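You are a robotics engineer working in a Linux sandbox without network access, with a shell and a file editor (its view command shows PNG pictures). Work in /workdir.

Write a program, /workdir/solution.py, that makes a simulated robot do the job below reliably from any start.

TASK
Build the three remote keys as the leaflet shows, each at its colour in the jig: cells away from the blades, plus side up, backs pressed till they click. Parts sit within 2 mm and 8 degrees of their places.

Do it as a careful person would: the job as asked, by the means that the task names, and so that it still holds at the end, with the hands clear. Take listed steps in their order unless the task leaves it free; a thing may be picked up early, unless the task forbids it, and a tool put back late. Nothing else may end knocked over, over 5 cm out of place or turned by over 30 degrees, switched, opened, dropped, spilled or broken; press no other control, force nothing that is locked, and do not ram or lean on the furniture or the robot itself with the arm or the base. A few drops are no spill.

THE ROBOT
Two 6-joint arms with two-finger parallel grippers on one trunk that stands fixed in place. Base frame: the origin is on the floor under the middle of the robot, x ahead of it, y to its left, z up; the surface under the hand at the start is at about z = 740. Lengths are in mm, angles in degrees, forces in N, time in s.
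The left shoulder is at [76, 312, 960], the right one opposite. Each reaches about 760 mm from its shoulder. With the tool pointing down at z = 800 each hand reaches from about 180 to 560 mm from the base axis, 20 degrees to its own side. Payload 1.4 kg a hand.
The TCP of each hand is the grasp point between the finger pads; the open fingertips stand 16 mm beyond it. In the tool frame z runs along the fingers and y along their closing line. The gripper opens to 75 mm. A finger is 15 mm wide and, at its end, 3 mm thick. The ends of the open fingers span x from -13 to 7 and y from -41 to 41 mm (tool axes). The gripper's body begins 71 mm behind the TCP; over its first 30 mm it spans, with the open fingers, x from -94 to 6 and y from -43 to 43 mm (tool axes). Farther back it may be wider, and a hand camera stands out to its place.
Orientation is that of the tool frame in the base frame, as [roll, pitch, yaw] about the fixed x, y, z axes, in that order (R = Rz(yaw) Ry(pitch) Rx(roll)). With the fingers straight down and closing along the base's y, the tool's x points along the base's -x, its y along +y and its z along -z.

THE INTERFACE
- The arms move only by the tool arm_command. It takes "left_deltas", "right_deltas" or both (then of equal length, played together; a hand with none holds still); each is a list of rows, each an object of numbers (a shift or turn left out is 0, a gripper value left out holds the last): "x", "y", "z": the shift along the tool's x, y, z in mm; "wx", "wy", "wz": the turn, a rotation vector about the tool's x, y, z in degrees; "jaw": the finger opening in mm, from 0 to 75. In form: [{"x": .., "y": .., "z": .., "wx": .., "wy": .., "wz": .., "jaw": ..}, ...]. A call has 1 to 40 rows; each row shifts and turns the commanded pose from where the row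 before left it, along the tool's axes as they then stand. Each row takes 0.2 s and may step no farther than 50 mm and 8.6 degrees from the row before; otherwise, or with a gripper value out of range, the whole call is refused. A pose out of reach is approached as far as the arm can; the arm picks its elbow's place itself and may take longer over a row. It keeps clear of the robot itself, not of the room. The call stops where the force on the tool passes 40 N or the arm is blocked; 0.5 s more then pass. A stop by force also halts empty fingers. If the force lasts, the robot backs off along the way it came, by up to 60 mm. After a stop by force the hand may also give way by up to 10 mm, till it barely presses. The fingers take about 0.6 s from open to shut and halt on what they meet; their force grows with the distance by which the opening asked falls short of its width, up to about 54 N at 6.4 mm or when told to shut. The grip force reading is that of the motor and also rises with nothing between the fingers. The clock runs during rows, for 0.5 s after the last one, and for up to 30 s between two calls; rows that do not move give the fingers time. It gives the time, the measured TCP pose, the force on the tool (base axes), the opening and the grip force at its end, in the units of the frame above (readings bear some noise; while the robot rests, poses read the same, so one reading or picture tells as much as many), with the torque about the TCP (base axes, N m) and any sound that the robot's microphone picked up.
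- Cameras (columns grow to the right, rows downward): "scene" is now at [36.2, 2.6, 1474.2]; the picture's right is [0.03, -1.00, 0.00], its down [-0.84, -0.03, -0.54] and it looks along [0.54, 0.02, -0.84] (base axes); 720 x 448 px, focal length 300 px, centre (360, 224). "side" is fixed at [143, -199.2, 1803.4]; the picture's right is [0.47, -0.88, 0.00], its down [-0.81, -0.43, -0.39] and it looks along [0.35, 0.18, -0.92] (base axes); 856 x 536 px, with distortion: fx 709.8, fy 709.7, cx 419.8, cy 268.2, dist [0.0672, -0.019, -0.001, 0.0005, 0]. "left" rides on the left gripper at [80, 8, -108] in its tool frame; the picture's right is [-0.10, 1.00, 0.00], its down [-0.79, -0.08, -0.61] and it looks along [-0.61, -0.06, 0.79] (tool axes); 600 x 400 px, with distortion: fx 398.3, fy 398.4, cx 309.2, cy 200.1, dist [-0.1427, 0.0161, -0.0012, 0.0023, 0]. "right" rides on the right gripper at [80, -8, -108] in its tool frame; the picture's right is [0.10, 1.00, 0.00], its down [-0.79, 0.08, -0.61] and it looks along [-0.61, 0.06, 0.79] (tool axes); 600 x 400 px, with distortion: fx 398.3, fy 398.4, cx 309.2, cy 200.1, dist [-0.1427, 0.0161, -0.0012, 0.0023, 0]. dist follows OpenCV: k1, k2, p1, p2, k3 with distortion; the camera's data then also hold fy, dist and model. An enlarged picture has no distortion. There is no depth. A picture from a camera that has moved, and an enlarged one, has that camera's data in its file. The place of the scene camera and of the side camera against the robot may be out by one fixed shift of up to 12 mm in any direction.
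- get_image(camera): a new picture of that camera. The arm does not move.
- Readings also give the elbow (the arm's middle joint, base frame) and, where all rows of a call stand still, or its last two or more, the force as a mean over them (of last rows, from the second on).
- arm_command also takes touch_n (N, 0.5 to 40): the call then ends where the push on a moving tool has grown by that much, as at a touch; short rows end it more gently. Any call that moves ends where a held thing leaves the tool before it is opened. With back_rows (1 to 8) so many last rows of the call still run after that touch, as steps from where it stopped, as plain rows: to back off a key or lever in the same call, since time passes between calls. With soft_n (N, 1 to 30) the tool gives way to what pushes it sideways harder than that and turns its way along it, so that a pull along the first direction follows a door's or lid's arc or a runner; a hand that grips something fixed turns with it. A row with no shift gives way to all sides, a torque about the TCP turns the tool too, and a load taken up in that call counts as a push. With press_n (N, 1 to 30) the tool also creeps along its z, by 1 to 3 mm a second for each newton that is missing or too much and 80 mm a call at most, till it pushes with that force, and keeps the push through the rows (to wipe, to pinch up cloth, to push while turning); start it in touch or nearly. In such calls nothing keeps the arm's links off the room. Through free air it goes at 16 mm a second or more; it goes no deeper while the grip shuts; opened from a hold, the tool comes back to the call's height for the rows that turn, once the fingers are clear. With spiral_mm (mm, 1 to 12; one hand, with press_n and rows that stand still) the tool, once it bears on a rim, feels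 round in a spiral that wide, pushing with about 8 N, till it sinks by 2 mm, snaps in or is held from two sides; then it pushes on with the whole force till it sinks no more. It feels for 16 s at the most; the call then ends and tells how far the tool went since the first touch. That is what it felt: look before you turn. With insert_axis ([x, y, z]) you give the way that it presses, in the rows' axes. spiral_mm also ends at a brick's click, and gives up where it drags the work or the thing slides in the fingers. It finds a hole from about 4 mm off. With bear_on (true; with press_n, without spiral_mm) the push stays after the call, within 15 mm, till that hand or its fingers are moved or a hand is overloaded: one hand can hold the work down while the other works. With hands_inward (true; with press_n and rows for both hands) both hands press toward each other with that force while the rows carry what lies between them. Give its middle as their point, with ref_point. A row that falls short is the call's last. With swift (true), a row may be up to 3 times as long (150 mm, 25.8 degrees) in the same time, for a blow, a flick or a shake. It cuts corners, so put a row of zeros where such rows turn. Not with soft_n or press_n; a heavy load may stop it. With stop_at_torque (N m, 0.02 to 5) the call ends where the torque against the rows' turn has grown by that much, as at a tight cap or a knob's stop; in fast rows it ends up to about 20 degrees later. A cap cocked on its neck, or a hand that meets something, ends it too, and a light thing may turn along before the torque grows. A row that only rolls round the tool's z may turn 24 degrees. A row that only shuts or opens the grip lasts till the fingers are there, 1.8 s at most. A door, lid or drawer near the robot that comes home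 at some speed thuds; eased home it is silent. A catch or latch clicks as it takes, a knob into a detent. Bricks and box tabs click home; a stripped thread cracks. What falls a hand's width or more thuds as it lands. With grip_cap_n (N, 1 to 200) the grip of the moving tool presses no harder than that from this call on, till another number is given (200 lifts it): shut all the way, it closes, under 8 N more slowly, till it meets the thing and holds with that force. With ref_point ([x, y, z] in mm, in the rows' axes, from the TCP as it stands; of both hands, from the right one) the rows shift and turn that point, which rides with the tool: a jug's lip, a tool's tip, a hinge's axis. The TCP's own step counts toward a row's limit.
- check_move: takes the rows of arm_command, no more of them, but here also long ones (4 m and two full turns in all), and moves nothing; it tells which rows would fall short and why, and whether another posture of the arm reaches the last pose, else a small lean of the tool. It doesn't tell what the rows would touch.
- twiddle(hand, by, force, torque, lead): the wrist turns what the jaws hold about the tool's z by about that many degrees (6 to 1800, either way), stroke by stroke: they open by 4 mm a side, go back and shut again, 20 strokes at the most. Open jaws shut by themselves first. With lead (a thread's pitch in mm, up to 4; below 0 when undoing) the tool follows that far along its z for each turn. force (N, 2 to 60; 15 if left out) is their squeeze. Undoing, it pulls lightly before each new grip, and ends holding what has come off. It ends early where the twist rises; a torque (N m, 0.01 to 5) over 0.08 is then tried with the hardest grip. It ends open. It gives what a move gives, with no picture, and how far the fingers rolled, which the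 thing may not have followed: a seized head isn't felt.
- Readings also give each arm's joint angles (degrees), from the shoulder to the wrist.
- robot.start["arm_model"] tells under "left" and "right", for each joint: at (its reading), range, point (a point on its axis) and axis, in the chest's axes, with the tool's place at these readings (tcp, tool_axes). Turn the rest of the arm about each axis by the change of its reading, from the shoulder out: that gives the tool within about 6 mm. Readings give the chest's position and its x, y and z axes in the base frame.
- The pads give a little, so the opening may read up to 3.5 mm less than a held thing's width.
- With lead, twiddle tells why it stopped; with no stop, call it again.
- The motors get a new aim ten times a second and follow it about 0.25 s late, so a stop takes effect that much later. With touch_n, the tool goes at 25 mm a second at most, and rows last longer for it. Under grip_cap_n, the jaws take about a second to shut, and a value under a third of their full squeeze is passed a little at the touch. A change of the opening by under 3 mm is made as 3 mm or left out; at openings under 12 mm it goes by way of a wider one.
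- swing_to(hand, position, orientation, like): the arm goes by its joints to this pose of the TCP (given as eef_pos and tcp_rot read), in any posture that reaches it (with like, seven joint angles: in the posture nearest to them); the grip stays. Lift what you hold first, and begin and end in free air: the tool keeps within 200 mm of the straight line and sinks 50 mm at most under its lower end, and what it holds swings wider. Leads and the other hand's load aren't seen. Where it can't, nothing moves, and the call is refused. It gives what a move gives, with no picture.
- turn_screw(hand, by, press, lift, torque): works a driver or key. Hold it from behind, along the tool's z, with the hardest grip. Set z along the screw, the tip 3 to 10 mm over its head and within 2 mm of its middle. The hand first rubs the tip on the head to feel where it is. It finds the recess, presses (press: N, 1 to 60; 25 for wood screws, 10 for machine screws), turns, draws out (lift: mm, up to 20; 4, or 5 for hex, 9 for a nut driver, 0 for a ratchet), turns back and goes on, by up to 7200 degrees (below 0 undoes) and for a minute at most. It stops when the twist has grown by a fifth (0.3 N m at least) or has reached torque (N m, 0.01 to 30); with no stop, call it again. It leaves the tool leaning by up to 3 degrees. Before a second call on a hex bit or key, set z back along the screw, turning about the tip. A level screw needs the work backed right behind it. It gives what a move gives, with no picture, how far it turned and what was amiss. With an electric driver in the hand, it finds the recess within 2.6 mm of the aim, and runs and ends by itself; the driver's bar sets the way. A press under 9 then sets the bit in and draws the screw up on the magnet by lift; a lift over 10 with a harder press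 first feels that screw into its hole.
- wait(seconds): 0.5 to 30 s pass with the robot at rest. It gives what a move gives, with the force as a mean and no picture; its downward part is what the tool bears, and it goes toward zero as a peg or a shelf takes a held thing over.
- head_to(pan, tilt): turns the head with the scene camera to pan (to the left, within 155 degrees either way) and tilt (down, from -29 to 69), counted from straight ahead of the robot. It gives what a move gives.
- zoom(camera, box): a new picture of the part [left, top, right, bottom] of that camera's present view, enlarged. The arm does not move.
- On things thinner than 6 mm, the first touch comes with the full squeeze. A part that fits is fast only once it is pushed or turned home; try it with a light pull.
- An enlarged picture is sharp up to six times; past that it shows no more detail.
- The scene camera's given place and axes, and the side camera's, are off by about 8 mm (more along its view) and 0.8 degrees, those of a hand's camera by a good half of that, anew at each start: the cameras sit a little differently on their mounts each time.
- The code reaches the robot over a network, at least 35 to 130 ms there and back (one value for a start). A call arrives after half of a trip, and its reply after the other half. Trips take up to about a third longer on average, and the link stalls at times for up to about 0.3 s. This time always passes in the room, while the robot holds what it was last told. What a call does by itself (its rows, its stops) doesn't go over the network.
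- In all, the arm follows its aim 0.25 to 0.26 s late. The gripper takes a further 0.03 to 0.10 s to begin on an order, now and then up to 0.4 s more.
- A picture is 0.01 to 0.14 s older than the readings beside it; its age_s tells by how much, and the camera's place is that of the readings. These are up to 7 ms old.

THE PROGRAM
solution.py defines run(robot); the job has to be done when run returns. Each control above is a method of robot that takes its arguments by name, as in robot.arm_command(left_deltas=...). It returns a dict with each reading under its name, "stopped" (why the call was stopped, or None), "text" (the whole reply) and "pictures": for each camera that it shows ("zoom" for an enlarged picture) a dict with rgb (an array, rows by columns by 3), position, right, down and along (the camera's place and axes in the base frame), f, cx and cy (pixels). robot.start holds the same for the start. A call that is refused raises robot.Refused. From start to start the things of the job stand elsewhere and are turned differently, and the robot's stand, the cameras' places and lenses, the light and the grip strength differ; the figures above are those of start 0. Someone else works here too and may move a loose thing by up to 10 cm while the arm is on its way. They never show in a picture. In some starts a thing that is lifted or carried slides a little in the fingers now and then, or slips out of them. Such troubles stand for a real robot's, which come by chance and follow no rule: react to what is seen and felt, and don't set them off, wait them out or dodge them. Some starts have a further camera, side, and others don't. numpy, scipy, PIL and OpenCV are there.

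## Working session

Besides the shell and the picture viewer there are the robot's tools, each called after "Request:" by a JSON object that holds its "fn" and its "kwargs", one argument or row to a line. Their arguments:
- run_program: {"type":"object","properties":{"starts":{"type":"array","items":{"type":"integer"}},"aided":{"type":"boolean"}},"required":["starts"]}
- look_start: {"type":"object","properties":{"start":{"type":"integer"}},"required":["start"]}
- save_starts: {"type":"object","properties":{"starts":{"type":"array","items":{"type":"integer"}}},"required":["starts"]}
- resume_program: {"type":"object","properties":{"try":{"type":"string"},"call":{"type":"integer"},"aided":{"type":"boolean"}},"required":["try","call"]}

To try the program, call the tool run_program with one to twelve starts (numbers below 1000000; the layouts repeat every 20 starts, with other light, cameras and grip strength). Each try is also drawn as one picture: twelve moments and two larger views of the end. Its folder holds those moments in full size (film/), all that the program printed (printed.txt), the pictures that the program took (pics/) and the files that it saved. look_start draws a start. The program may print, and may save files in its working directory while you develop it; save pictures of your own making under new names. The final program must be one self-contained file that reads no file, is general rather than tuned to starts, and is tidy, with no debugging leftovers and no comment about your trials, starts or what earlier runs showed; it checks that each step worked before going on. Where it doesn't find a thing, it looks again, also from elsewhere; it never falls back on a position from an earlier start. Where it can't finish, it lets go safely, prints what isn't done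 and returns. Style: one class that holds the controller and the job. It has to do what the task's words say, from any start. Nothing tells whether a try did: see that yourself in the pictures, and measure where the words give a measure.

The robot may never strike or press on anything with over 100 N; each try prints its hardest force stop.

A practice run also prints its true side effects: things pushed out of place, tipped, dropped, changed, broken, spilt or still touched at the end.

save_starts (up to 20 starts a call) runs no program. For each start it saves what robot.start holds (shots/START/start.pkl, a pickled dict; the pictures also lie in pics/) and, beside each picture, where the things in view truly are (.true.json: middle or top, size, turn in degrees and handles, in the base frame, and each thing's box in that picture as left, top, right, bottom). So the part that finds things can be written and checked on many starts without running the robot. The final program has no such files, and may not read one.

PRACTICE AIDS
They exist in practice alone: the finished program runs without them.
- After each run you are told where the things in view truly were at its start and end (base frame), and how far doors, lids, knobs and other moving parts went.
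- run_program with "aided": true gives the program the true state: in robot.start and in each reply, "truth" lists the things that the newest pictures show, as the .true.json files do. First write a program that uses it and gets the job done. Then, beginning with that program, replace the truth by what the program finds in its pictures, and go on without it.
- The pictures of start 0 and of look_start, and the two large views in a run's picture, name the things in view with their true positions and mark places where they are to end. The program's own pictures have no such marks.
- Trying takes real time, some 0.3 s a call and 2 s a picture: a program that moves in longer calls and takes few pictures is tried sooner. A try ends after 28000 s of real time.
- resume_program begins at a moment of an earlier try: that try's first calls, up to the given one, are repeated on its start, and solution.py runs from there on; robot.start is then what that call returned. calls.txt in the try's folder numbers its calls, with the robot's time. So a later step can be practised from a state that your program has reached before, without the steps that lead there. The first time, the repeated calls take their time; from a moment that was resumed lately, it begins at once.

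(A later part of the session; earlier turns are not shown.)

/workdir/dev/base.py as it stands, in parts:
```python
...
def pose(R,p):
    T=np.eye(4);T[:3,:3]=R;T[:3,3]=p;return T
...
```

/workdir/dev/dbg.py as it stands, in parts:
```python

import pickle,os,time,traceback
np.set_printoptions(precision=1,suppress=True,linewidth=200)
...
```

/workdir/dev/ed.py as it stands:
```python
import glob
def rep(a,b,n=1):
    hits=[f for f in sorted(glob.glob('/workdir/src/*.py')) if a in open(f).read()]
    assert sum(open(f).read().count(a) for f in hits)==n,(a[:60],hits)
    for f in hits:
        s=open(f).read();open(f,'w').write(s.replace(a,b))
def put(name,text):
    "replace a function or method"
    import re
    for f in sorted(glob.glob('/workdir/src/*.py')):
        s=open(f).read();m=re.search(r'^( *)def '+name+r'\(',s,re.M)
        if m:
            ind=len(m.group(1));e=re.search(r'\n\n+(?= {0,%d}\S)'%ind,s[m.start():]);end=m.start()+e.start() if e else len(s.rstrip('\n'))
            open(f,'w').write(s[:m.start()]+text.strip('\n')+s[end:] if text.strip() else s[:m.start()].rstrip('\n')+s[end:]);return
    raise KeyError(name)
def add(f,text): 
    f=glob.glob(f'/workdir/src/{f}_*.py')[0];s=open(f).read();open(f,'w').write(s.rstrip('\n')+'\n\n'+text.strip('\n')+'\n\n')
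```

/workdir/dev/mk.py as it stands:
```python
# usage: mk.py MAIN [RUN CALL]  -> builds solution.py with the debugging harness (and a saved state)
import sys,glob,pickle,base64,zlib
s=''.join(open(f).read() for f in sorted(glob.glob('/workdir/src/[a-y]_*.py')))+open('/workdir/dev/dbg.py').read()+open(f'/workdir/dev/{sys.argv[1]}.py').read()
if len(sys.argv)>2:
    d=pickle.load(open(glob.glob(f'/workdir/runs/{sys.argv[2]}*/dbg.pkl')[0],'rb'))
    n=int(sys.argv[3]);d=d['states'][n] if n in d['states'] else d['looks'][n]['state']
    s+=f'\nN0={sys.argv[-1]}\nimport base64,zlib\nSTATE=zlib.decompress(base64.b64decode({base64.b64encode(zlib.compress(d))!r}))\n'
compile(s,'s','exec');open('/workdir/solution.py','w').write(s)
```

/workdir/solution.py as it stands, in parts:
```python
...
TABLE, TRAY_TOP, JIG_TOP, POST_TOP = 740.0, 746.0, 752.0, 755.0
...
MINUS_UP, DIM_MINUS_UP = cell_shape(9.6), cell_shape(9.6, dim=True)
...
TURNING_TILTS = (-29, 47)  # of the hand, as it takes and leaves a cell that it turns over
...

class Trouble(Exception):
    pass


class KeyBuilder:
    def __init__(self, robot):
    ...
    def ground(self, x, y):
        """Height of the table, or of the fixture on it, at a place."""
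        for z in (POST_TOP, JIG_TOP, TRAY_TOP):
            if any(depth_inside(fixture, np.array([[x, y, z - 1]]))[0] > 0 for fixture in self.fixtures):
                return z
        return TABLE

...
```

```bash
cd /workdir && cat src/e_arm.py src/f_move.py src/g_plan.py
```

```text
    # ------------------------------------------------------------ where a hand truly is

    def new_arm(self, hand):
        """An arm's state. Its bias tells how the true pose differs from the one that is read."""
        motors = self.motors(hand)
        return SimpleNamespace(hand=hand, aim=motors, motors=motors, slack=np.zeros(6), lag=JOINT_LAG.copy(),
                               jaw=self.reading[hand + "_opening"], mount=None, part=None, hold=None, width=0,
                               bias=np.zeros(len(BIAS_SIZES)), doubt=np.diag(BIAS_SIZES ** 2), looked_at=None)

    def motors(self, hand):
        """The angles that the motors read, made finer by the reading of the TCP."""
        q = np.delete(self.reading[hand + "_joint angles"], 2).astype(float)
        pose = forward(hand, q)
        rates = pose[:3, :3] @ jacobian(hand, q)[:3]
        miss = self.reading[hand + "_eef_pos"] - pose[:3, 3]
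        return q + rates.T @ np.linalg.solve(rates @ rates.T + 4 * np.eye(3), miss)

    def listen(self, reply):
        """Keeps track of whether a back has last snapped on or popped off."""
        heard = str(reply.get("heard"))
        if "snap" in heard or "pop" in heard:
            self.clicked = heard.rfind("snap") > heard.rfind("pop")

    def note(self, reply):
        """Takes in the readings of a move."""
        self.reading = reply
        self.listen(reply)
        for arm in self.arms.values():
            motors = self.motors(arm.hand)
            arm.slack, arm.motors = np.clip(arm.slack + motors - arm.motors, -JOINT_PLAY, JOINT_PLAY), motors

    def joints(self, arm):
        """The angles of the links, which trail their motors."""
        return arm.motors - arm.slack - JOINT_FLEX * (arm.aim - arm.motors)

    def tool(self, arm, q=None, bias=None):
        """The true pose of the fingers at joint angles q (by default those of now)."""
        q = self.joints(arm) if q is None else q
        zero, stand, wrist, play, sag = np.split(arm.bias if bias is None else bias, [6, 12, 18, 24])
        droop = np.r_[0, sag * np.sin(np.radians(np.cumsum(q[1:4]))), 0, 0]
        return (frame(500, 0, TABLE) @ twist(stand) @ frame(-500, 0, -TABLE)
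                @ forward(arm.hand, q + zero + droop) @ twist(wrist + play))

    def gripper(self, arm, pose):
        return SimpleNamespace(shape=gripper_shape(max(self.reading[arm.hand + "_opening"], 0)), pose=pose)

    def find_fingers(self, arm, picture):
        """Measures where the hand's camera sits against the fingers."""
        read = frame(*self.reading[arm.hand + "_eef_pos"], *self.reading[arm.hand + "_tcp_rot"])
        view = make_view(picture, inv(read) @ camera_pose(picture), self.gains[arm.hand])
        fingers = self.gripper(arm, None)
        draws = twist(self.rng.normal(size=(12000, 6)) * [8, 7, 8, 0, 0, 0])
        if match(view, fingers, [], draws, np.array([8, 8, 8, 0.2, 0.2, 0.2]), 2) > 0.7:
            arm.mount = inv(fingers.pose) @ view.camera

    def locate_hand(self, arm, picture):
        """Fits the hand's camera to the things that it shows, and learns the arm's bias from that."""
        q = self.joints(arm)
        if arm.looked_at is not None:
            keep = np.ones(len(BIAS_SIZES))
            keep[18:24] = 0.9 * np.exp(-norm(q - arm.looked_at) / 40)
            arm.bias = arm.bias * keep
            arm.doubt = arm.doubt * np.outer(keep, keep) + np.diag(BIAS_SIZES ** 2 * (1 - keep ** 2))
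        arm.looked_at = q
        tool = self.tool(arm, q)
        rates = np.array([offset(tool, self.tool(arm, q, arm.bias + 0.01 * e)) / 0.01
                          for e in np.eye(len(BIAS_SIZES))]).T
        doubt = rates @ arm.doubt @ rates.T
        spread = np.linalg.cholesky(doubt)
        view = make_view(picture, tool @ arm.mount, self.gains[arm.hand])
        around = [thing for thing in self.things() if thing is not arm.part]

        def blockers():
            now = view.camera @ inv(arm.mount)
            held = [SimpleNamespace(shape=arm.part.shape, pose=now @ arm.hold)] if arm.part else []
            return [self.gripper(arm, now)] + held

        def attempt(start):
            view.camera = start @ arm.mount
            copies = [SimpleNamespace(**vars(thing)) for thing in around]
            marks = [copy for copy, edges in zip(copies, seen) if len(edges) > 8]
            others = copies + blockers()
            information = refine(view, marks, [mark.spread / 4 for mark in marks], others, start, spread,
                                 (8, 5, 3, 2, 2))
            shares, counts = np.array([agreement(view, mark, others) for mark in marks]).T
            return shares @ counts, counts.sum(), information, view.camera

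        seen = [seen_edges(view, thing, around + blockers()) if thing.spread is not FREE else [] for thing in around]
        view.located = False
        if max(map(len, seen)) < 20:
            return view
        tries = [attempt(tool)]
        if tries[0][0] < 0.7 * tries[0][1]:
            edges = np.vstack([np.c_[apply(thing.pose, e[:, :3]), e[:, 3:6] @ thing.pose[:3, :3].T, e[:, 6:9],
                                     0 * e[:, 9], e[:, 10]] for thing, e in zip(around, seen) if len(e)])
            draws = np.zeros((1, 6))
            for scale, level in ((1.3, 8), (0.3, 4)):
                draws = np.resize(draws, (6000, 6)) + scale * self.rng.normal(size=(6000, 6)) @ spread.T
                draws = draws[best_guesses(view, edges, inv(tool @ twist(draws) @ arm.mount), level, 4, 150)]
            tries += [attempt(tool @ twist(draw)) for draw in draws]
        hits, count, information, camera = max(tries, key=lambda result: result[0])
        view.located = hits > max(0.4 * count, 20)
        view.share = hits / max(count, 1), count, len(tries)  #D
        if view.located:
            gain = arm.doubt @ rates.T
            for _ in range(3):
                arm.bias = arm.bias + gain @ np.linalg.solve(doubt, offset(self.tool(arm, q), camera @ inv(arm.mount)))
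            arm.doubt = arm.doubt - gain @ information @ inv(np.eye(6) + doubt @ information) @ gain.T
        view.camera = self.tool(arm, q) @ arm.mount
        return view

    def look(self, arm, part=None, colour=None):
        """Takes a picture with the hand's camera: finds the hand, its hold, a loose part and a key in it."""
        reply = self.robot.get_image(camera=arm.hand)
        self.listen(reply)
        picture = reply["pictures"][arm.hand]
        if arm.part:
            self.check_hold(arm, picture)
        view = self.locate_hand(arm, picture)
        tool = self.tool(arm)
        if arm.part:
            arm.part.pose = tool @ arm.hold
        view.others = self.things() + [self.gripper(arm, tool)]
        if colour and view.located:
            self.follow(view, self.built[colour])
        if part and not self.track(view, part, (tool @ TIP)[2] < top_of(part)[2] + 8):
            self.phantoms.append((part.kind, part.last))
            raise Trouble(f"a {part.kind} is not where it was")
        return view

    def upper_side(self, arm, view, cell):
        """Tells the cell's plus side from its blank minus side by the print, in an enlarged picture."""
        middle, half = project(view, apply(inv(view.camera), top_of(cell)))[0], view.size / 9
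        middle = np.clip(middle, half, view.size - half)
        picture = self.robot.zoom(camera=arm.hand, box=np.r_[middle - half, middle + half].tolist())["pictures"]["zoom"]
        close = make_view(picture, view.camera, self.gains[arm.hand])
        self.log("INK %.3f o%.2f" % (ink(close, cell), openness(close, cell.pose)), [t["tilt"] for t in sorted(self.robot.truth or [], key=lambda t: norm(t["centre"] - cell.pose[:3, 3]) if "cell" in t["name"] else 1e9)[:1]]); self.zooms[self.robot.n] = picture, view.camera, self.gains[arm.hand], cell.pose  #D
        return PLUS_UP if ink(close, cell) > 0.05 else MINUS_UP

    def holds(self, arm):
        return (-2.6 < self.reading[arm.hand + "_opening"] - arm.width < 1.5
                and self.reading[arm.hand + "_gripper_force"] > 4)

    def check_hold(self, arm, picture):
        """Measures how the part sits in the fingers, unless it is seen edge-on."""
        if not self.holds(arm):
            raise Trouble(f"a {arm.part.kind} has left the fingers")
        view, fingers = make_view(picture, arm.mount, self.gains[arm.hand]), [self.gripper(arm, np.eye(4))]
        small = arm.part.kind == "cell"
        if openness(view, arm.hold) < (0.3 if small else 0.1):
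            return
        held = SimpleNamespace(shape=dim_shape(arm.part), pose=arm.hold)
        refine(view, [held], [HELD / 6], fingers, reaches=(3, 2, 2))
        share, arm.hold = agreement(view, held, fingers)[0], held.pose
        if share < 0.85:
            poses = arm.hold @ twist(self.rng.normal(size=(3000, 6)) * HELD * (2 if share < 0.5 else 0.7))
            spread, margin = (HELD / 2, 0.2) if small else (HELD, 0.06)
            if match(view, held, fingers, poses, spread, 2, 3) > max(share + margin, 0.45):
                arm.hold = held.pose
        held.pose = arm.hold; view.share = agreement(view, held, fingers)[0]; self.held_view = view, held, fingers  #D

    def calibrate(self, arm):
        """Shows the fingers to the hand's camera against the jig, and finds the hand for the first time."""
        for x in (25, 5, 45, -15):
            spot = (self.jig.pose @ [x, -40 * MIRROR[arm.hand], 0, 1])[:3]
            poses = [pointing_down(*spot, bearing(arm.hand, spot), tilt) @ frame(95, 0, -135) for tilt in (8, 15, 22, 28)]
            self.travel(arm, min(poses, key=lambda pose: self.strain(arm, pose)), 70)
            picture = self.robot.get_image(camera=arm.hand)["pictures"][arm.hand]
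            self.find_fingers(arm, picture)
            view = None if arm.mount is None else self.locate_hand(arm, picture)
            if view and view.located:
                self.balance(arm.hand, view, [self.gripper(arm, self.tool(arm))])
                return
        raise Trouble(f"the {arm.hand} hand's camera can't be placed")

    # ------------------------------------------------------------ moving

    def solve(self, arm, goal):
        """Joint angles that put the fingers truly at the goal, or None."""
        q = inverse(arm.hand, goal @ frame(z=-25))
        q = inverse(arm.hand, goal) if q is None else q
        for _ in range(3):
            if q is not None:
                q = inverse(arm.hand, goal @ inv(self.tool(arm, q)) @ forward(arm.hand, q))
        return q

    def reach(self, arm, goal):
        q = self.solve(arm, goal)
        if q is None or q[2] < 22:
            raise Trouble("a pose is out of reach")
        return q

    def send(self, arm, path, jaw=None, jaw_row=0):
        """Leads the arm's aim through the given joint angles, a row for each."""
        rows = []
        for q in path:
            q = arm.aim if q is None else np.clip(q, JOINT_RANGE[:, 0] + [1, 1, 17, 1, 1, 1], JOINT_RANGE[:, 1] - 1)
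            step = offset(forward(arm.hand, arm.aim), forward(arm.hand, q))
            count = int(max(norm(step[:3]) / 45, norm(step[3:]) / 8)) + 1
            stages = [twist(step * i / count) for i in range(count + 1)]
            rows += [dict(zip(("x", "y", "z", "wx", "wy", "wz"), offset(a, b).round(6).tolist()))
                     for a, b in zip(stages, stages[1:])]
            arm.aim = q
        if jaw is not None:
            rows[jaw_row]["jaw"] = arm.jaw = float(np.clip(jaw, 0, 75))
        for first in range(0, len(rows), 40):
            self.note(self.robot.arm_command(**{arm.hand + "_deltas": rows[first:first + 40]}))
            if arm.part:
                arm.part.pose = self.tool(arm, arm.motors - arm.slack) @ arm.hold
            reason = self.reading["stopped"]
            if reason:
                self.back_off(arm)
                raise Trouble(reason)

    def back_off(self, arm):
        """After a stop the arms' aims are unknown: lifts the hand into free air and sets them anew."""
        for _ in range(3):
            pose = forward(arm.hand, arm.motors)
            step = offset(pose, above(pose, (pose @ TIP)[2] + 40))[:3] / 5
            self.note(self.robot.arm_command(**{arm.hand + "_deltas": [dict(zip("xyz", step.tolist()))] * 5}))
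            if all([self.reset_aim(each) for each in self.arms.values()]):
                return

    def reset_aim(self, arm):
        arm.aim = arm.motors
        pose = forward(arm.hand, arm.aim)
        angles = Rotation.from_matrix(pose[:3, :3]).as_euler("xyz", degrees=True)
        try:
            self.note(self.robot.swing_to(hand=arm.hand, position=pose[:3, 3].tolist(), orientation=angles.tolist()))
        except self.robot.Refused:
            return False
        return not self.reading["stopped"]

    def lead(self, arm, way):
        """How far beyond its goal each joint is aimed, to get there against its friction."""
        return arm.lag.mean(0) + np.clip(way / JOINT_STEP, -1, 1) * (arm.lag[1] - arm.lag[0]) / 2

    def glide(self, arm, goals, pace=20, jaw=None, jaw_row=0):
        """Moves through the poses without dipping between them, at so many mm a row."""
        path, start = [], self.joints(arm)
        for goal in goals:
            end = self.reach(arm, goal)
            first, last = forward(arm.hand, start), forward(arm.hand, end)
            count = int(max(norm((last - first)[:3, 3]) / pace, abs(end - start).max() / 5)) + 1
            lead = self.lead(arm, end - start)
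            for share in np.arange(1, count + 1) / count:
                q = start + share * (end - start)
                pose = forward(arm.hand, q)
                level = inverse(arm.hand, frame(z=first[2, 3] + share * (last - first)[2, 3] - pose[2, 3]) @ pose)
                path.append((q if level is None else level) + lead)
            start = end
        self.send(arm, path, jaw, jaw_row)

    def rise(self, arm):
        """Lifts the hand to the height at which it clears everything on the table."""
        tool = self.tool(arm)
        if (tool @ TIP)[2] < CARRY_HEIGHT - 8:
            stages = [frame(z=9) @ tool, above(frame(z=9) @ tool)]
            self.glide(arm, [stage for stage in stages if self.solve(arm, stage) is not None]
                       or [above(tool @ frame(z=-30))], 6)

    def travel(self, arm, goal, jaw=None):
        for other in self.arms.values():
            if other is not arm:
                self.park(other)
        self.rise(arm)
        self.glide(arm, [goal], 20 if arm.part else 35, jaw)

    def park(self, arm):
        m = MIRROR[arm.hand]
        goal = pointing_down(250, -420 * m, 960, -30 * m)
        if norm(offset(self.tool(arm), goal)) > 40:
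            self.rise(arm)
            self.glide(arm, [goal], 40)

    def set_jaw(self, arm, opening):
        self.send(arm, [None] * 3, opening)

    def servo(self, arm, goal, tolerance, point=TIP, calls=20):
        """Works the joints against their friction till a point of the tool is as it would be at the goal.

        The tolerance is given along and about the room's axes. Returns the number of moves made.
        """
        def error(pose):
            turn = Rotation.from_matrix(goal[:3, :3] @ pose[:3, :3].T).as_rotvec(degrees=True)
            return np.r_[((goal - pose) @ point)[:3], turn] / tolerance

        moved = np.ones(6, bool)
        for call in range(calls):
            q, aim = self.joints(arm), arm.aim
            miss = error(self.tool(arm, q))
            if abs(miss).max() < 1:
                return call
            if abs(self.reach(arm, goal) - q).max() > 3 or norm(miss[:3] * tolerance[:3]) > 12:
                self.glide(arm, [goal], 6)
                continue
            rates = np.array([(miss - error(self.tool(arm, q + 0.01 * e))) / 0.01 for e in np.eye(6)]).T
            free = np.ones(6)
            for j in (1, 2, 4, 5, 3, 0):
                used = rates * free
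                way = np.linalg.solve(used.T @ used + 0.01 * np.eye(6), used.T @ miss)
                free[j] = abs(way[j]) > JOINT_STEP[j] * self.rng.uniform(0.3, 0.7)
            sign = np.sign(way) * free
            lead = np.where(sign > 0, arm.lag[1], arm.lag[0]) + np.clip(way, -3, 3)
            lead = np.where(~moved & (sign * (aim - q - lead) > -0.1), aim - q + sign * 0.15, lead)
            middle, half = arm.lag.mean(0), np.maximum(arm.lag[1] - arm.lag[0], 0) / 2
            lead = np.where(free, lead, np.clip(aim - q, middle - 0.7 * half, middle + 0.7 * half))
            self.send(arm, [q + lead])
            now = self.joints(arm)
            moved = sign * (now - q) > 0.4 * JOINT_STEP
            for j in np.flatnonzero(moved):
                side = int(sign[j] > 0)
                arm.lag[side, j] += 0.3 * np.clip(q[j] + lead[j] - now[j] - arm.lag[side, j], -0.5, 0.5)
            arm.lag = np.clip(arm.lag, JOINT_LAG - 0.6, JOINT_LAG + 0.6)
        return calls

    def push(self, arm, force, point=TIP, goal=None):
        """Leads the aim so far beyond a pose (by default that of now) that a point of the tool exerts this force."""
        q = self.joints(arm)
        tool = self.tool(arm, q)
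        way = np.zeros(6) if goal is None else self.reach(arm, goal) - q
        levers = np.array([((self.tool(arm, q + 0.01 * e) - tool) @ point)[:3] for e in np.eye(6)]) / np.radians(10)
        aim = q + way + self.lead(arm, way) + np.degrees(levers @ force / JOINT_STIFFNESS)
        self.send(arm, np.linspace(arm.aim, aim, 4 + int(abs(aim - arm.aim).max() / 4))[1:])

    # ------------------------------------------------------------ choosing a grasp

    def strain(self, arm, tool):
        """How awkward a pose and the way down to it are for the arm; infinite if out of reach."""
        joints = [self.solve(arm, tool)]
        joints.append(None if joints[0] is None else self.solve(arm, above(frame(z=10) @ tool)))
        if joints[1] is None:
            return np.inf
        elbow = min(q[2] for q in joints)
        room = min(np.minimum(q - JOINT_RANGE[:, 0], JOINT_RANGE[:, 1] - q).min() for q in joints)
        if elbow < 30 or room < 8:
            return np.inf
        return (180 - slope(tool) + 0.1 * abs(joints[0][5]) + max(65 - elbow, 0) ** 2 / 30 + max(20 - room, 0))

    def crowding(self, tool, opening, skip=None):
        """How near the hand comes to anything but what is right under it; infinite if it would run into it."""
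        points = [(x, sign * (opening / 2 + y), z) for z, rear, thickness in FINGER_ROOM
                  for x in np.linspace(rear, 5.8, 4) for y in (0, thickness) for sign in (1, -1)]
        points += [(x, y, z) for x, z, side in HAND_ROOM for y in range(-side, side + 1, 14)]
        points = apply(tool, np.array(points))
        gap = min([points[:, 2].min() + 2.5 - TABLE]
                  + [-depth_inside(thing, points + [0, 0, 2.5 * (thing.shape.size != PLUS_UP.size)]).max()
                     for thing in self.things() if thing is not skip])
        return np.inf if gap < 0.3 else 15 * max(2.3 - gap, 0)

    def grasps(self, part, cramped):
        """Ways to grip the part, and whether it can then go on to its seat (a cell with minus up: be turned over)."""
        lean, small = slope(part.pose), part.kind == "cell"
        room = 4 if cramped else 5 if part.kind == "board" else 9
        tilts = [*np.arange(-5 * round(lean / 5) - 5, 48 + lean, 5)]
        tilts += [TURNING_TILTS[0]] * (part.shape is MINUS_UP and self.ground(*part.pose[:2, 3]) == TABLE)
        for x, top, depth, width, turns, direct in GRIPS[part.kind]:
            depth = (depth + 2 * (small and lean > 15)) * (0.6 if cramped > 1 else 1)
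            direct = direct and (part.spread is FLAT or not small)
            for turn, tilt in product(turns, tilts):
                if lean < 72 and abs((part.pose @ frame(yaw=turn))[2, 1]) < (0.2 if small else 0.45):
                    along, angle = np.clip(tilt / 10, -2.5, 2.5), np.radians(abs(tilt))
                    bite = max((depth - (5.2 - abs(along)) * np.sin(angle)) / max(np.cos(angle), 0.7), 1.5)
                    pose = pointing_down(x, 0, top, turn, tilt) @ frame(-along, 0, bite - TIP[2])
                    yield SimpleNamespace(pose=pose, x=x, width=width, opening=min(max(width + room, 13), 75),
                                          direct=direct and (part.shape is not MINUS_UP or tilt == TURNING_TILTS[0]))

    def plan(self, part, seat, cramped=0):
        """The best arm and grasp for the part, and by what turn it goes on to its seat, if it can."""
        turns = {"cell": range(0, 360, 15), "back": (0, 180)}.get(part.kind, (0,))
        options = []
        for grasp in self.grasps(part, cramped):
            tool = part.pose @ grasp.pose
            for arm in self.arms.values():
                if inverse(arm.hand, tool @ frame(z=-25)) is not None or inverse(arm.hand, tool) is not None:
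                    cost = (self.strain(arm, tool) + 15 * (grasp.width > 60) + 40 * (grasp.width < 10)
                            + 20 * abs(tool[2, 1]) + 20 * sum(norm(offset(tool, miss)) < 25 for miss in self.misses))
                    options.append((cost, arm, grasp))
        best = np.inf, None, None, None
        for cost, arm, grasp in sorted(options, key=lambda option: option[0]):
            if cost < best[0]:
                cost += self.crowding(part.pose @ grasp.pose, grasp.opening, part)
            if cost < best[0]:
                ways = [(90, None)]
                if seat is not None and grasp.direct and part.shape is MINUS_UP:
                    ways = [(0, 0)]
                elif seat is not None and grasp.direct:
                    ways += [(1.5 * self.strain(arm, seat @ frame(yaw=turn) @ grasp.pose), turn) for turn in turns]
                extra, turn = min(ways, key=lambda way: way[0])
                if cost + extra < best[0]:
                    best = cost + extra, arm, grasp, turn
        return self.plan(part, seat, cramped + 1) if best[1] is None and cramped < 2 else best
```

```bash
cd /workdir && cat src/h_job.py; cat dev/m1.py dev/m3.py; cat dev/sm
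```

```text
    # ------------------------------------------------------------ handling the parts

    def pick(self, part, seat):
        """Picks the part up. Returns the arm, and the turn by which it can go straight to its seat."""
        if slope(part.pose) > 25:
            self.inspect(part)
        for _ in range(4):
            _, arm, grasp, turn = self.plan(part, seat)
            if arm is None or sum(norm(miss[:3, 3] - top_of(part)) < 35 for miss in self.misses) > 2:
                self.misses = []
                self.inspect(part)
                self.drag(part)
                continue
            self.travel(arm, above(frame(z=5) @ part.pose @ grasp.pose), max(grasp.opening, 45))
            before, form = part.pose, part.shape
            view = self.look(arm, part)
            if part.kind == "cell" and slope(part.pose) < 25:
                part.shape = self.upper_side(arm, view, part)
            if part.shape is not form:
                part.spread = FREE
                self.look(arm, part)
            elif norm(offset(before, part.pose)) < 12:
                break
        else:
            raise Trouble(f"a {part.kind} can't be gripped where it lies")
        self.glide(arm, [frame(z=15) @ part.pose @ grasp.pose], 10, grasp.opening)
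        self.look(arm, part)
        side = min((grasp.opening - grasp.width) / 4, 1.2)
        self.servo(arm, frame(z=8) @ part.pose @ grasp.pose, [1.5, 1.5, 2, 2, 2, 2])
        self.look(arm, part)
        if norm(offset(before, part.pose)) > 20:
            raise Trouble(f"a {part.kind} has moved")
        for slack in (1, 1.3, 1.6):
            if not self.servo(arm, part.pose @ grasp.pose, slack * np.array([side, side, 0.6, 1.2, 2, 2]), calls=12):
                break
            self.look(arm, part)
        tool, arm.width = self.tool(arm), grasp.width
        self.set_jaw(arm, grasp.width - (5.5 if part.kind == "board" else 3.5))
        if not self.holds(arm):
            part.spread = FREE
            self.misses.append(tool)
            self.set_jaw(arm, grasp.opening + 3)
            raise Trouble(f"the fingers have missed a {part.kind}")
        middle = inv(tool) @ part.pose @ [grasp.x, 0, 0, 1]
        arm.part, arm.hold = part, frame(y=-middle[1]) @ inv(tool) @ part.pose
        self.rise(arm)
        self.look(arm)
        return arm, turn

    def bring(self, arm, colour, place, tolerance, rounds, calls):
        """Moves the held part to that place against its seat, till a new picture finds it there."""
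        for i in range(rounds):
            goal = self.seat_of(arm.part.kind, colour) @ place @ inv(arm.hold)
            if not self.servo(arm, goal, (1 + 0.15 * i) * np.array(tolerance), arm.hold[:, 3], calls):
                break
            self.look(arm, colour=colour)

    def tuck_in(self, arm, colour, turn):
        """Dips one corner of the held part into its seat, and draws it against the walls there."""
        m, shallow = MIRROR[arm.hand], arm.part.kind == "back"
        lean = 0.9 if shallow else 1.3
        slant = frame(roll=2 * lean * m, pitch=-lean) @ frame(yaw=turn)
        self.bring(arm, colour, frame(0.9, 0.9 * m, MOUTH + 3.5) @ slant, [0.8, 0.8, 1.5, 1, 0.7, 0.6], 4, 12)
        self.bring(arm, colour, frame(0.9, 0.9 * m, MOUTH) @ slant, [1.5, 1.5, 1.3, 2, 2, 2], 1, 3)
        seat, point = self.seat_of(arm.part.kind, colour), arm.hold[:, 3]
        corner, place = seat @ frame(-1.8, -1.8 * m, 1.2), inv(seat) @ self.tool(arm) @ point
        for pull in np.arange(0.5, 3, 0.4):
            self.push(arm, seat[:3, :3] @ [-pull, -m * pull, -3], point, corner @ slant @ inv(arm.hold))
            before, place = place, inv(seat) @ self.tool(arm) @ point
            short, still = max(place[0], m * place[1]), norm(place - before) < 0.4
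            if (still and pull > 1.5 and short < 0) if shallow else place[2] < 2 and (still or short < -0.5):
                break
        self.log("tucked %.1f" % pull, fm(place[:3]))  #D
        if shallow:
            self.push(arm, seat[:3, :3] @ [-1, -m, -5], point, corner @ frame(yaw=turn) @ inv(arm.hold))

    def press(self, arm, point, limit):
        """Presses a back down, harder and harder till it clicks."""
        for force in range(8, limit + 1, 3):
            if self.clicked:
                break
            self.push(arm, [0, 0, -force], point)
        self.log("pressed", force - 3 * self.clicked, fm(self.reading[arm.hand + "_ft_force"]))  #D

    def snap_on(self, arm, colour, turn):
        """Sets the held back on its shell and presses it home, anew if there is no click."""
        self.clicked = False
        for limit in (23, 26, 29, 32):
            self.tuck_in(arm, colour, turn)
            self.set_jaw(arm, arm.width - 8)
            self.press(arm, arm.hold[:, 3], limit)
            self.push(arm, [0, 0, -2], arm.hold[:, 3])
            self.look(arm)
            if self.clicked:
                return
            self.glide(arm, [frame(z=25) @ self.tool(arm)], 6)
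            self.check_seat(arm, colour)
        raise Trouble(f"the {colour} back doesn't click")

    def let_go(self, arm, gap):
        part, arm.part = arm.part, None
        part.pose, part.spread = self.tool(arm) @ arm.hold, FREE
        self.set_jaw(arm, arm.width + gap)
        if self.reading[arm.hand + "_opening"] < arm.width + 0.3:
            self.set_jaw(arm, arm.width + gap + 3)
        self.rise(arm)

    def free_places(self, part):
        """Places on the table in front of the jig where no other part lies."""
        taken = [other.last if other.pose is None else top_of(other) for other in self.parts if other is not part]
        places = [(self.jig.pose @ [-160 if part.kind == "shell" else -135, y - self.jig.pose[1, 3], 0, 1])[:2]
                  for y in range(-150, 151, 50)]
        return [place for place in places if all(norm(place - spot[:2]) > 95 for spot in taken if spot is not None)]

    def turn_over(self, arm):
        """Stands the held cell on edge and lets it go on the move; a second pass tips it if it still stands."""
        cell, best = arm.part, (np.inf, None)
        for place in self.free_places(cell):
            for yaw in (-90, -60, 60, 90):
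                ends = [frame(*place, TABLE + 15, yaw=yaw) @ pointing_down(way, 0, 0, 0, TURNING_TILTS[1])
                        @ frame(z=-TIP[2]) for way in (45, -50)]
                cost = sum(self.strain(arm, end) + self.crowding(end, 30, cell) for end in ends) + 0.1 * abs(place[1])
                best = min(best, (cost, place, ends), key=lambda option: option[0])
        if best[1] is None:
            raise Trouble("there is no place to turn a cell over")
        _, place, (start, end) = best
        self.travel(arm, above(start))
        self.look(arm)
        self.servo(arm, start, [6, 6, 2, 3, 3, 5], calls=6)
        arm.part, cell.shape, cell.pose, cell.last = None, PLUS_UP, None, np.r_[place, TABLE + CELL_TOP]
        self.glide(arm, [end], 25, 32, 2)
        self.travel(arm, above(start), 6)
        self.servo(arm, frame(z=-2) @ start, [3, 3, 2, 3, 3, 5], calls=6)
        self.glide(arm, [frame(z=-2) @ end], 12)
        if not self.search(cell, False):
            raise Trouble("a cell was lost in turning it over")

    def set_down(self, arm, seat):
        """Lays the held part flat on a free place in front of the jig, to be gripped anew."""
        part, options = arm.part, []
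        for x, y in self.free_places(part):
            for turn in range(-180, 180, 15):
                wrong = {"cell": 0, "back": 90 - abs(abs(turn) - 90)}.get(part.kind, abs(turn))
                flat = frame(x, y, TABLE, yaw=heading(seat) + turn) @ inv(arm.hold)
                for lean in (0, -12, 12, -24, 24):
                    tool = flat @ frame(z=16, pitch=lean) @ frame(z=-16)
                    options.append((0.3 * wrong + 2 * abs(lean) + 0.1 * abs(y - 0.5 * seat[1, 3]), tool))
        best = np.inf, None
        for cost, tool in sorted(options, key=lambda option: option[0]):
            cost += 0.5 * self.strain(arm, tool) if cost < best[0] else 0
            cost += self.crowding(frame(z=5) @ tool, arm.width, part) if cost < best[0] else 0
            best = min(best, (cost, tool), key=lambda option: option[0])
        if best[1] is None:
            raise Trouble("there is no place to set a part down")
        goal = best[1] @ arm.hold
        self.travel(arm, above(frame(z=10) @ best[1]))
        for height, tolerance in ((12, [4, 4, 3, 3, 3, 4]), (0, [4, 4, 0.8, 1.5, 1.5, 4])):
            self.look(arm)
            tool = goal @ inv(arm.hold)
            tips = np.array([(x, y * arm.width / 2, 16) for x in (-5.2, 5.2) for y in (-1, 1)])
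            lowest = np.vstack([apply(goal, rim_of(part)), apply(tool, tips)])[:, 2].min()
            self.servo(arm, frame(z=TABLE + height - lowest) @ tool, tolerance, arm.hold[:, 3], 6)
        self.let_go(arm, 8)
        part.pose = frame(*part.pose[:2, 3], TABLE, yaw=heading(part.pose))
        self.inspect(part)

    def seat_of(self, kind, colour):
        """The pose that a part has in the finished key."""
        built = self.built[colour]
        if kind == "shell":
            return self.nests[colour]
        if kind == "cell":
            return built["board"].pose @ frame(HOLDER_X, 0, BOARD_TOP)
        return built["shell"].pose @ frame(z=SHELL_FLOOR if kind == "board" else SHELL_RIM - BACK_LIP)

    def fetch(self, part, colour):
        """Gets the part into a hand that can take it to its seat, and takes it above that."""
        for _ in range(5):
            seat = self.seat_of(part.kind, colour)
            arm, turn = self.pick(part, seat)
            if turn is None:
                self.set_down(arm, seat)
            elif part.shape is MINUS_UP:
                self.turn_over(arm)
            else:
                self.travel(arm, above(frame(z=10) @ seat @ frame(yaw=turn) @ inv(arm.hold), CARRY_HEIGHT + 5))
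                return arm, turn
        raise Trouble(f"no grasp takes a {part.kind} to its place")

    def check_seat(self, arm, colour):
        """Makes sure that what the held part goes into is still there."""
        view = self.look(arm, colour=colour)
        base = self.built[colour].get("board" if arm.part.kind == "cell" else "shell")
        if base and is_gone(view, base, view.others):
            self.lose(base)
            raise Trouble(f"the {base.kind} of the {colour} key has left its place")

    def insert(self, arm, colour, turn):
        """Puts the held part into its seat and lets it go."""
        part = arm.part
        self.check_seat(arm, colour)
        self.glide(arm, [self.seat_of(part.kind, colour) @ frame(z=MOUTH + 10, yaw=turn) @ inv(arm.hold)], 10)
        self.look(arm, colour=colour)
        if part.kind == "cell":
            self.bring(arm, colour, frame(z=MOUTH + 2.9, yaw=turn), [0.35, 0.35, 1.3, 4, 4, 10], 5, 10)
        elif part.kind == "back":
            self.snap_on(arm, colour, turn)
        else:
            self.tuck_in(arm, colour, turn)
            self.push(arm, [0, 0, -0.5], arm.hold[:, 3])
        self.let_go(arm, RELEASE_GAPS[part.kind])

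    def misfit(self, part, colour):
        """Shift and turn of a part against its seat."""
        step = inv(self.seat_of(part.kind, colour)) @ part.pose
        period = {"cell": 0.001, "back": 180}.get(part.kind, 360)
        return np.r_[step[:3, 3], (heading(step) + period / 2) % period - period / 2]

    def at_seat(self, part, colour):
        return part.shape is not MINUS_UP and np.all(abs(self.misfit(part, colour)) < 6)

    def view_from(self, arm, place, turn=0.0):
        """Takes the open hand to where its camera looks down on a place, turned aside by that angle."""
        poses = [above(pointing_down(*place[:2], JIG_TOP, bearing(arm.hand, place), tilt) @ frame(yaw=-turn)
                       @ frame(back), CARRY_HEIGHT + 5 + 0.6 * tilt * abs(np.sin(np.radians(turn))))
                 for tilt in range(0, 50, 8) for back in (10, 45)]
        pose = min(poses, key=lambda pose: self.strain(arm, pose))
        if self.strain(arm, pose) < np.inf:
            self.travel(arm, pose, 75)

    def inspect(self, part):
        """Looks at a loose part from near by; at a steep one from the side that its face is turned to."""
        arm = self.nearest_arm(top_of(part))
        x, y, _, _ = frame(yaw=-bearing(arm.hand, top_of(part))) @ part.pose[:, 2]
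        self.view_from(arm, top_of(part), np.clip(np.degrees(np.arctan2(-y, 0.3 - x)), -75, 75))
        self.look(arm, part)

    def seated(self, arm, part, colour, lean):
        """Looks for a part at its seat, and tells whether it lies in it, leaning no more than that."""
        self.view_from(arm, self.seat_of(part.kind, colour)[:3, 3])
        part.spread = FREE
        view = self.look(arm, colour=colour)
        seat, others = self.seat_of(part.kind, colour), [other for other in view.others if other is not part]
        flat, free = SimpleNamespace(**vars(part)), SimpleNamespace(**vars(part))
        draws = self.rng.normal(size=(4000, 6))
        share = match(view, flat, others, seat @ twist(draws[:300] * SEATED), SEATED, 2, 2)
        free_share = match(view, free, others, seat @ frame(z=1.5) @ twist(draws * ASKEW), ASKEW, 2, 4)
        self.log("SEATED?", part.kind, fm([*self.misfit(free, colour), slope(free.pose)]), "flat", fm(self.misfit(flat, colour)[[0, 1, 3]]), "%.2f %.2f" % (share, free_share))  #D
        level = share > free_share - 0.02 or (slope(free.pose) < lean and share > free_share - 0.35)
        sits = level and share > GOOD_MATCH and np.all(abs(self.misfit(flat, colour)) < [LEEWAY[part.kind]] * 3 + [3])
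        if sits or free_share > GOOD_MATCH:
            part.pose, part.spread = (flat.pose, FLAT) if sits else (free.pose, SEEN)
        else:
            view = self.look(arm, part)
        if part.kind == "cell" and slope(part.pose) < 25:
            part.shape = self.upper_side(arm, view, part)
        if part.kind == "shell" and blade_vote(view, part, others) < -12:
            part.pose = part.pose @ frame(yaw=180)
        return sits and self.at_seat(part, colour)

    def touch_pose(self, arm, spot):
        """The easiest pose in which the lowest edge of the shut fingers rests on a spot."""
        return min((pointing_down(*spot[:3], bearing(arm.hand, spot), tilt) @ frame(-5.2, 0, -TIP[2])
                    for tilt in range(8, 49, 4)), key=lambda pose: self.strain(arm, pose))

    def touch(self, arm, spot):
        """Sets the shut fingers lightly on a spot, and returns their point of touch."""
        tool = self.touch_pose(arm, spot)
        point = inv(tool) @ spot
        self.travel(arm, above(frame(z=10) @ tool), 0)
        self.glide(arm, [frame(z=14) @ tool], 10)
        self.look(arm)
        self.servo(arm, frame(z=3) @ tool, [1.2, 1.2, 1.2, 3, 3, 5], point, 12)
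        self.push(arm, [0, 0, -1], point, tool)
        self.push(arm, [0, 0, -4], point)
        return point

    def rub(self, arm, point, way):
        """Draws the touching fingers that way, pulling harder while they stick."""
        along, start, pull = way / norm(way), self.tool(arm), 1.0
        gone = 0
        while gone < norm(way) and pull < 5:
            goal = frame(*along * (gone + np.clip((norm(way) - gone) / 3, 1, 6))) @ start
            self.push(arm, pull * along - [0, 0, 4], point, goal)
            before, gone = gone, ((self.tool(arm) - start) @ point)[:3] @ along
            pull += 0.4 * (gone < before + 1)

    def drag(self, part):
        """Slides a part that can't be gripped where it lies toward a place where it can."""
        pose, rim, options = part.pose, rim_of(part, 2.5), []
        others = [thing for thing in self.things() if thing is not part]
        overlap = max(max(depth_inside(other, apply(pose, rim)).max() for other in others), 0)
        for angle in range(0, 360, 45):
            for distance in (12, 25, 38, 50):
                way = (frame(yaw=angle) @ frame(distance))[:3, 3]
                part.pose = frame(*way) @ pose
                if any(depth_inside(other, apply(part.pose, rim)).max() > overlap + 0.5 for other in others):
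                    break
                options.append((min(self.plan(part, None)[0], 500 + abs(part.pose[0, 3] - 380)) + 0.3 * distance, way))
        part.pose = pose
        way = min(options, key=lambda option: option[0], default=(0, np.array([-10, 0, 0])))[1]
        ahead = np.clip(way @ pose[:3, 0], -20, 20) * (part.kind == "back")
        spot = pose @ frame(ahead) @ [*part.shape.touch, 1]
        arm = self.nearest_arm(spot)
        self.lose(part)
        self.phantoms.append((part.kind, part.last))
        self.rub(arm, self.touch(arm, spot), way)
        self.push(arm, [0, 0, 0])
        part.last = part.last + way
        if not self.search(part, False):
            raise Trouble(f"a {part.kind} was lost in dragging")

    def nudge(self, arm, part, colour, astray, force):
        """Rubs a part that has stuck on the rim of its seat toward that seat, and presses it down."""
        gap = (self.seat_of(part.kind, colour) - part.pose)[:2, 3]
        way = np.r_[gap + 10 * part.pose[:2, 2], 0] + 1e-6
        point = self.touch(arm, part.pose @ [*part.shape.touch, 1])
        if astray:
            self.rub(arm, point, way / norm(way) * (norm(gap) + (1 if part.kind == "cell" else 4)))
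        self.push(arm, [0, 0, -force], point)
        if colour in self.closed:
            self.press(arm, point, 26)
        self.log("rubbed", fm((inv(self.seat_of(part.kind, colour)) @ self.tool(arm) @ point)[:3]))  #D
        self.push(arm, [0, 0, 0])

    def nearest_arm(self, place):
        return self.arms["left" if place[1] > 0 else "right"]

    def prepare(self):
        self.note(self.robot.head_to(pan=0, tilt=57))
        self.survey()
        for arm in self.arms.values():
            self.calibrate(arm)

    def loose_parts(self):
        placed = [id(part) for key in self.built.values() for part in key.values()]
        return [part for part in self.parts if id(part) not in placed]

    def choose(self, kind, colour):
        """The loose part for this seat that is there already, or easiest to take there."""
        fitting = [part for part in self.loose_parts()
                   if part.kind == kind and (kind in ("board", "cell") or part.tint == colour)]
        for part in fitting:
            if part.pose is None:
                self.search(part, all(other.pose is None for other in fitting))
        known, seat = [part for part in fitting if part.pose is not None], self.seat_of(kind, colour)
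        if not known:
            self.phantoms = []
            raise Trouble(f"a {kind} is nowhere to be seen")
        return min(known, key=lambda part: 0 if self.at_seat(part, colour) else self.plan(part, seat)[0])

    def search(self, part, everywhere):
        """Looks for a part from near by with the hands' cameras: where it is likely, then all over the work top."""
        likely = self.fixtures[1 if part.kind in ("shell", "cell") else 2].pose @ [60, 0, 0, 1]
        likely = likely[:2] if part.last is None else part.last[:2]
        places = [(fixture.pose @ [x, 0, 0, 1])[:2] for x in (60, -60, 160) for fixture in self.fixtures if everywhere]
        places.sort(key=lambda place: norm(place - likely))
        for place, turn in [(likely, turn) for turn in (0, 50, -50)] + [(place, 0) for place in places]:
            arm = self.nearest_arm(place)
            self.view_from(arm, place, turn + self.rng.uniform(-15, 15))
            view = self.look(arm)
            if self.find(view, part, view.others):
                return True
        return False

    def clear_way(self, part, colour):
        """Moves other loose parts off the part's seat, and from where the fingers go beside it."""
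        points = np.vstack([part.shape.edges[:, :3], np.array(outline(50, 56, 0, 3, "white"))[:, :3]])
        points = np.vstack([apply(self.seat_of(part.kind, colour) @ frame(z=z), points) for z in (0, 3, 6)])
        for other in self.loose_parts():
            if other is not part and other.pose is not None and depth_inside(other, points).max() > -2.5:
                arm, _ = self.pick(other, None)
                self.set_down(arm, self.jig.pose @ frame(y=-400 * MIRROR[arm.hand]))

    def settle(self, arm, part, colour):
        """Works on a part at its seat till it is seen to lie in it. A cell is pressed in any case."""
        small = part.kind == "cell"
        for nudges in range(5):
            lean = 4.5 + 0.7 * nudges if small else 90 if colour in self.closed else 1.5
            sits = self.seated(arm, part, colour, lean)
            if sits and (nudges or not small):
                self.built[colour][part.kind] = part
                return True
            if nudges == 4 or not self.at_seat(part, colour):
                return False
            self.nudge(arm, part, colour, not sits, 11 + 4 * nudges if small else 6)

    def fit_part(self, kind, colour):
        """Puts a part of this kind into the key. Once the back has clicked, the key counts as one shell."""
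        part = self.choose(kind, colour)
        if kind != "back" and self.at_seat(part, colour) and self.settle(self.nearest_arm(top_of(part)), part, colour):
            return
        self.clear_way(part, colour)
        arm, turn = self.fetch(part, colour)
        self.insert(arm, colour, turn)
        if kind == "back":
            if not self.clicked:
                raise Trouble(f"the {colour} back has come off again")
            key, self.built[colour] = self.built[colour], {}
            self.parts = [other for other in self.parts if id(other) not in map(id, (key["board"], key["cell"], part))]
            self.closed.add(colour)
            part = key["shell"]
            part.shape = key_shape(colour)
        if not self.settle(arm, part, colour):
            raise Trouble(f"the {part.kind} of the {colour} key doesn't go home")

    def recover(self):
        """Gets the hands empty after a step went wrong, and looks where everything is."""
        for arm in self.arms.values():
            if arm.part and not self.holds(arm):
                self.lose(arm.part)
                arm.part.last[2] = JIG_TOP + SHELL_RIM
                arm.part = None
            if arm.part:
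                self.set_down(arm, self.jig.pose)
        self.survey()

    def withdraw(self, arm):
        """Lays down what the hand still holds, right where it is, and takes the hand clear."""
        if arm.part:
            x, y, z = arm.part.pose[:3, 3]
            self.attempt(self.glide, arm, [frame(z=self.ground(x, y) + 3 - z) @ self.tool(arm)], 3)
            self.let_go(arm, 8)
        self.park(arm)

    def open_steps(self):
        return [(kind, colour) for kind in ORDER for colour in COLOURS
                if kind not in self.built[colour] and (kind == "shell" or colour not in self.closed)]

    def attempt(self, action, *arguments):
        """Runs an action, and tells whether it went through."""
        try:
            action(*arguments)
        except (Trouble, self.robot.Refused) as trouble:
            print(f"{action.__name__}: {trouble}")
            return False
        return True

    def build(self):
        failures, given_up = dict.fromkeys(self.open_steps(), 0), set()
        ready = any(self.attempt(self.prepare) for _ in range(3))
        while ready and (steps := [step for step in self.open_steps() if step[1] not in given_up]):
            if not self.attempt(self.fit_part, *steps[0]):
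                failures[steps[0]] += 1
                if failures[steps[0]] == PATIENCE:
                    given_up.add(steps[0][1])
                ready = any(self.attempt(self.recover) for _ in range(PATIENCE))
            elif steps[0][0] not in dict(self.open_steps()):
                self.attempt(self.survey)
        for arm in self.arms.values():
            self.attempt(self.withdraw, arm)
        for kind, colour in self.open_steps():
            print(f"not done: the {kind} of the {colour} key")

def main(k):
    k.build()
# fault injection: drops parts in mid-carry
def main(k):
    rng=np.random.default_rng(int(sum(k.robot.start['left_eef_pos'])*10+k.robot.start['pictures']['scene']['rgb'].sum())+7);done={}
    real=k.robot.r.arm_command
    def arm_command(**a):
        for arm in k.arms.values():
            rows=a.get(arm.hand+'_deltas')
            if rows and arm.part and len(rows)>5 and forward(arm.hand,arm.aim)[2,3]>795 and done.get(k.ix(arm.part),0)<1 and rng.random()<(.45 if arm.part.kind=='cell' else .15)*(1.6 if sum(abs(r.get('x',0))+abs(r.get('y',0)) for r in rows)>60 else .4):
                done[k.ix(arm.part)]=1;i=int(rng.integers(len(rows)//3,len(rows)));rows[i]['jaw']=min(arm.width+4,75)
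                k.log('INJECT',arm.part.kind,i,len(rows))
                r=dict(real(**{arm.hand+'_deltas':rows[:i+1]+[{},{},{'jaw':arm.jaw},{},{}]}));r['stopped']='injected';return r
        return real(**a)
    k.robot.r=SimpleNamespace(**{n:getattr(k.robot.r,n) for n in('get_image','zoom','swing_to','head_to')},arm_command=arm_command)
    k.build()
#!/usr/bin/env python3
# compact story of runs: only what is unusual
import sys,re,glob
for r in [x for a in sys.argv[1:] for x in sorted(glob.glob(f'/workdir/runs/{a}' if 'start' in a else f'/workdir/runs/{a}_*'))]:
    o='== '+r.split('/')[-1]
    for l in open(r+'/log.txt'):
        w=l.split()
        if len(w)<2:continue
        if w[1]=='FIT_PART':o+=f' |{w[0]} {w[2][:2]}{w[3][0].upper()}'
        elif w[1]=='SEATED?':
            v=[float(x) for x in re.findall(r'-?\d+\.\d+',l)]
            if v[-2]<.75 or v[-2]<v[-1]-.06 or max(map(abs,v[5:7]))>1.15 or v[4]>3.5:o+=f' ({w[0]} sl{v[4]} xy{v[5]},{v[6]} {v[-2]}/{v[-1]})'
        elif w[1] in('SET_DOWN','NUDGE','SEARCH','DRAG','TURN_OVER','INJECT'):o+=' '+{'SET_DOWN':'SD','NUDGE':'N'}.get(w[1],w[1])
        elif w[1]=='pressed':o+=' P'+w[2]
        elif w[1]=='tucked' and float(w[2])>2.2:o+=f' T{w[0]}:'+''.join(w[2:3])+' '.join(w[3:])
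        elif w[1]=='SOUND' and 'snap' not in l:o+=f' {w[0]}:'+w[3]
        elif w[1]=='TROUBLE' and w[2] in('fit_part','recover'):o+=f' !{w[0]} '+re.sub('stopped in row.*held thing.*','SLIP',' '.join(w[3:]))[:70]
        elif 'Error' in l:o+=l
    print(o,'END',w[0])
```

```bash
cd /workdir/dev && cat > e.py <<'E'
from ed import *
rep('''        tilts += [TURNING_TILTS[0]] * (part.shape is MINUS_UP and self.ground(*part.pose[:2, 3]) == TABLE)
''','''        if part.shape is MINUS_UP and (inv(self.jig.pose) @ part.pose)[0, 3] < -95:
            tilts.append(TURNING_TILTS[0])
''')
rep('''class Trouble(Exception):
    pass


''','')
import glob
for f in glob.glob('/workdir/src/*.py'):
    s=open(f).read();open(f,'w').write(s.replace('Trouble(','RuntimeError(').replace('(Trouble,','(RuntimeError, ValueError,'))
E
python3 e.py && sed -i 's/^import pickle,os,time,traceback/import pickle,os,time,traceback\nTrouble=(RuntimeError,ValueError)/' dbg.py && cd .. && printf '\ndef run(robot):\n    KeyBuilder(robot).build()\n' > src/z_run.py && cat > dev/final.py <<'E'
# builds the clean solution.py
import glob,re
s=''.join(open(f).read() for f in sorted(glob.glob('/workdir/src/[a-z]_*.py')))
s=''.join(l for l in s.splitlines(True) if not l.rstrip().endswith('#D'))
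s=re.sub(r'\n*\n(# -{20,})',r'\n\n\n\1',s);s=re.sub(r'\n*\n(    # -{20,})',r'\n\n\1',s);s=re.sub(r'\n*\n(def |class )',r'\n\n\n\1',s)
compile(s,'s','exec');open('/workdir/solution.py','w').write(s)
for i,l in enumerate(s.split('\n'),1):
    if len(l)>120 or 'self.log' in l: print(i,len(l),l[:100])
print(s.count('\n'),'lines')
E
python3 dev/final.py; python3 dev/mk.py m1
```

```text
1030 122             poses = [pointing_down(*spot, bearing(arm.hand, spot), tilt) @ frame(95, 0, -135) for ti
1711 lines
```

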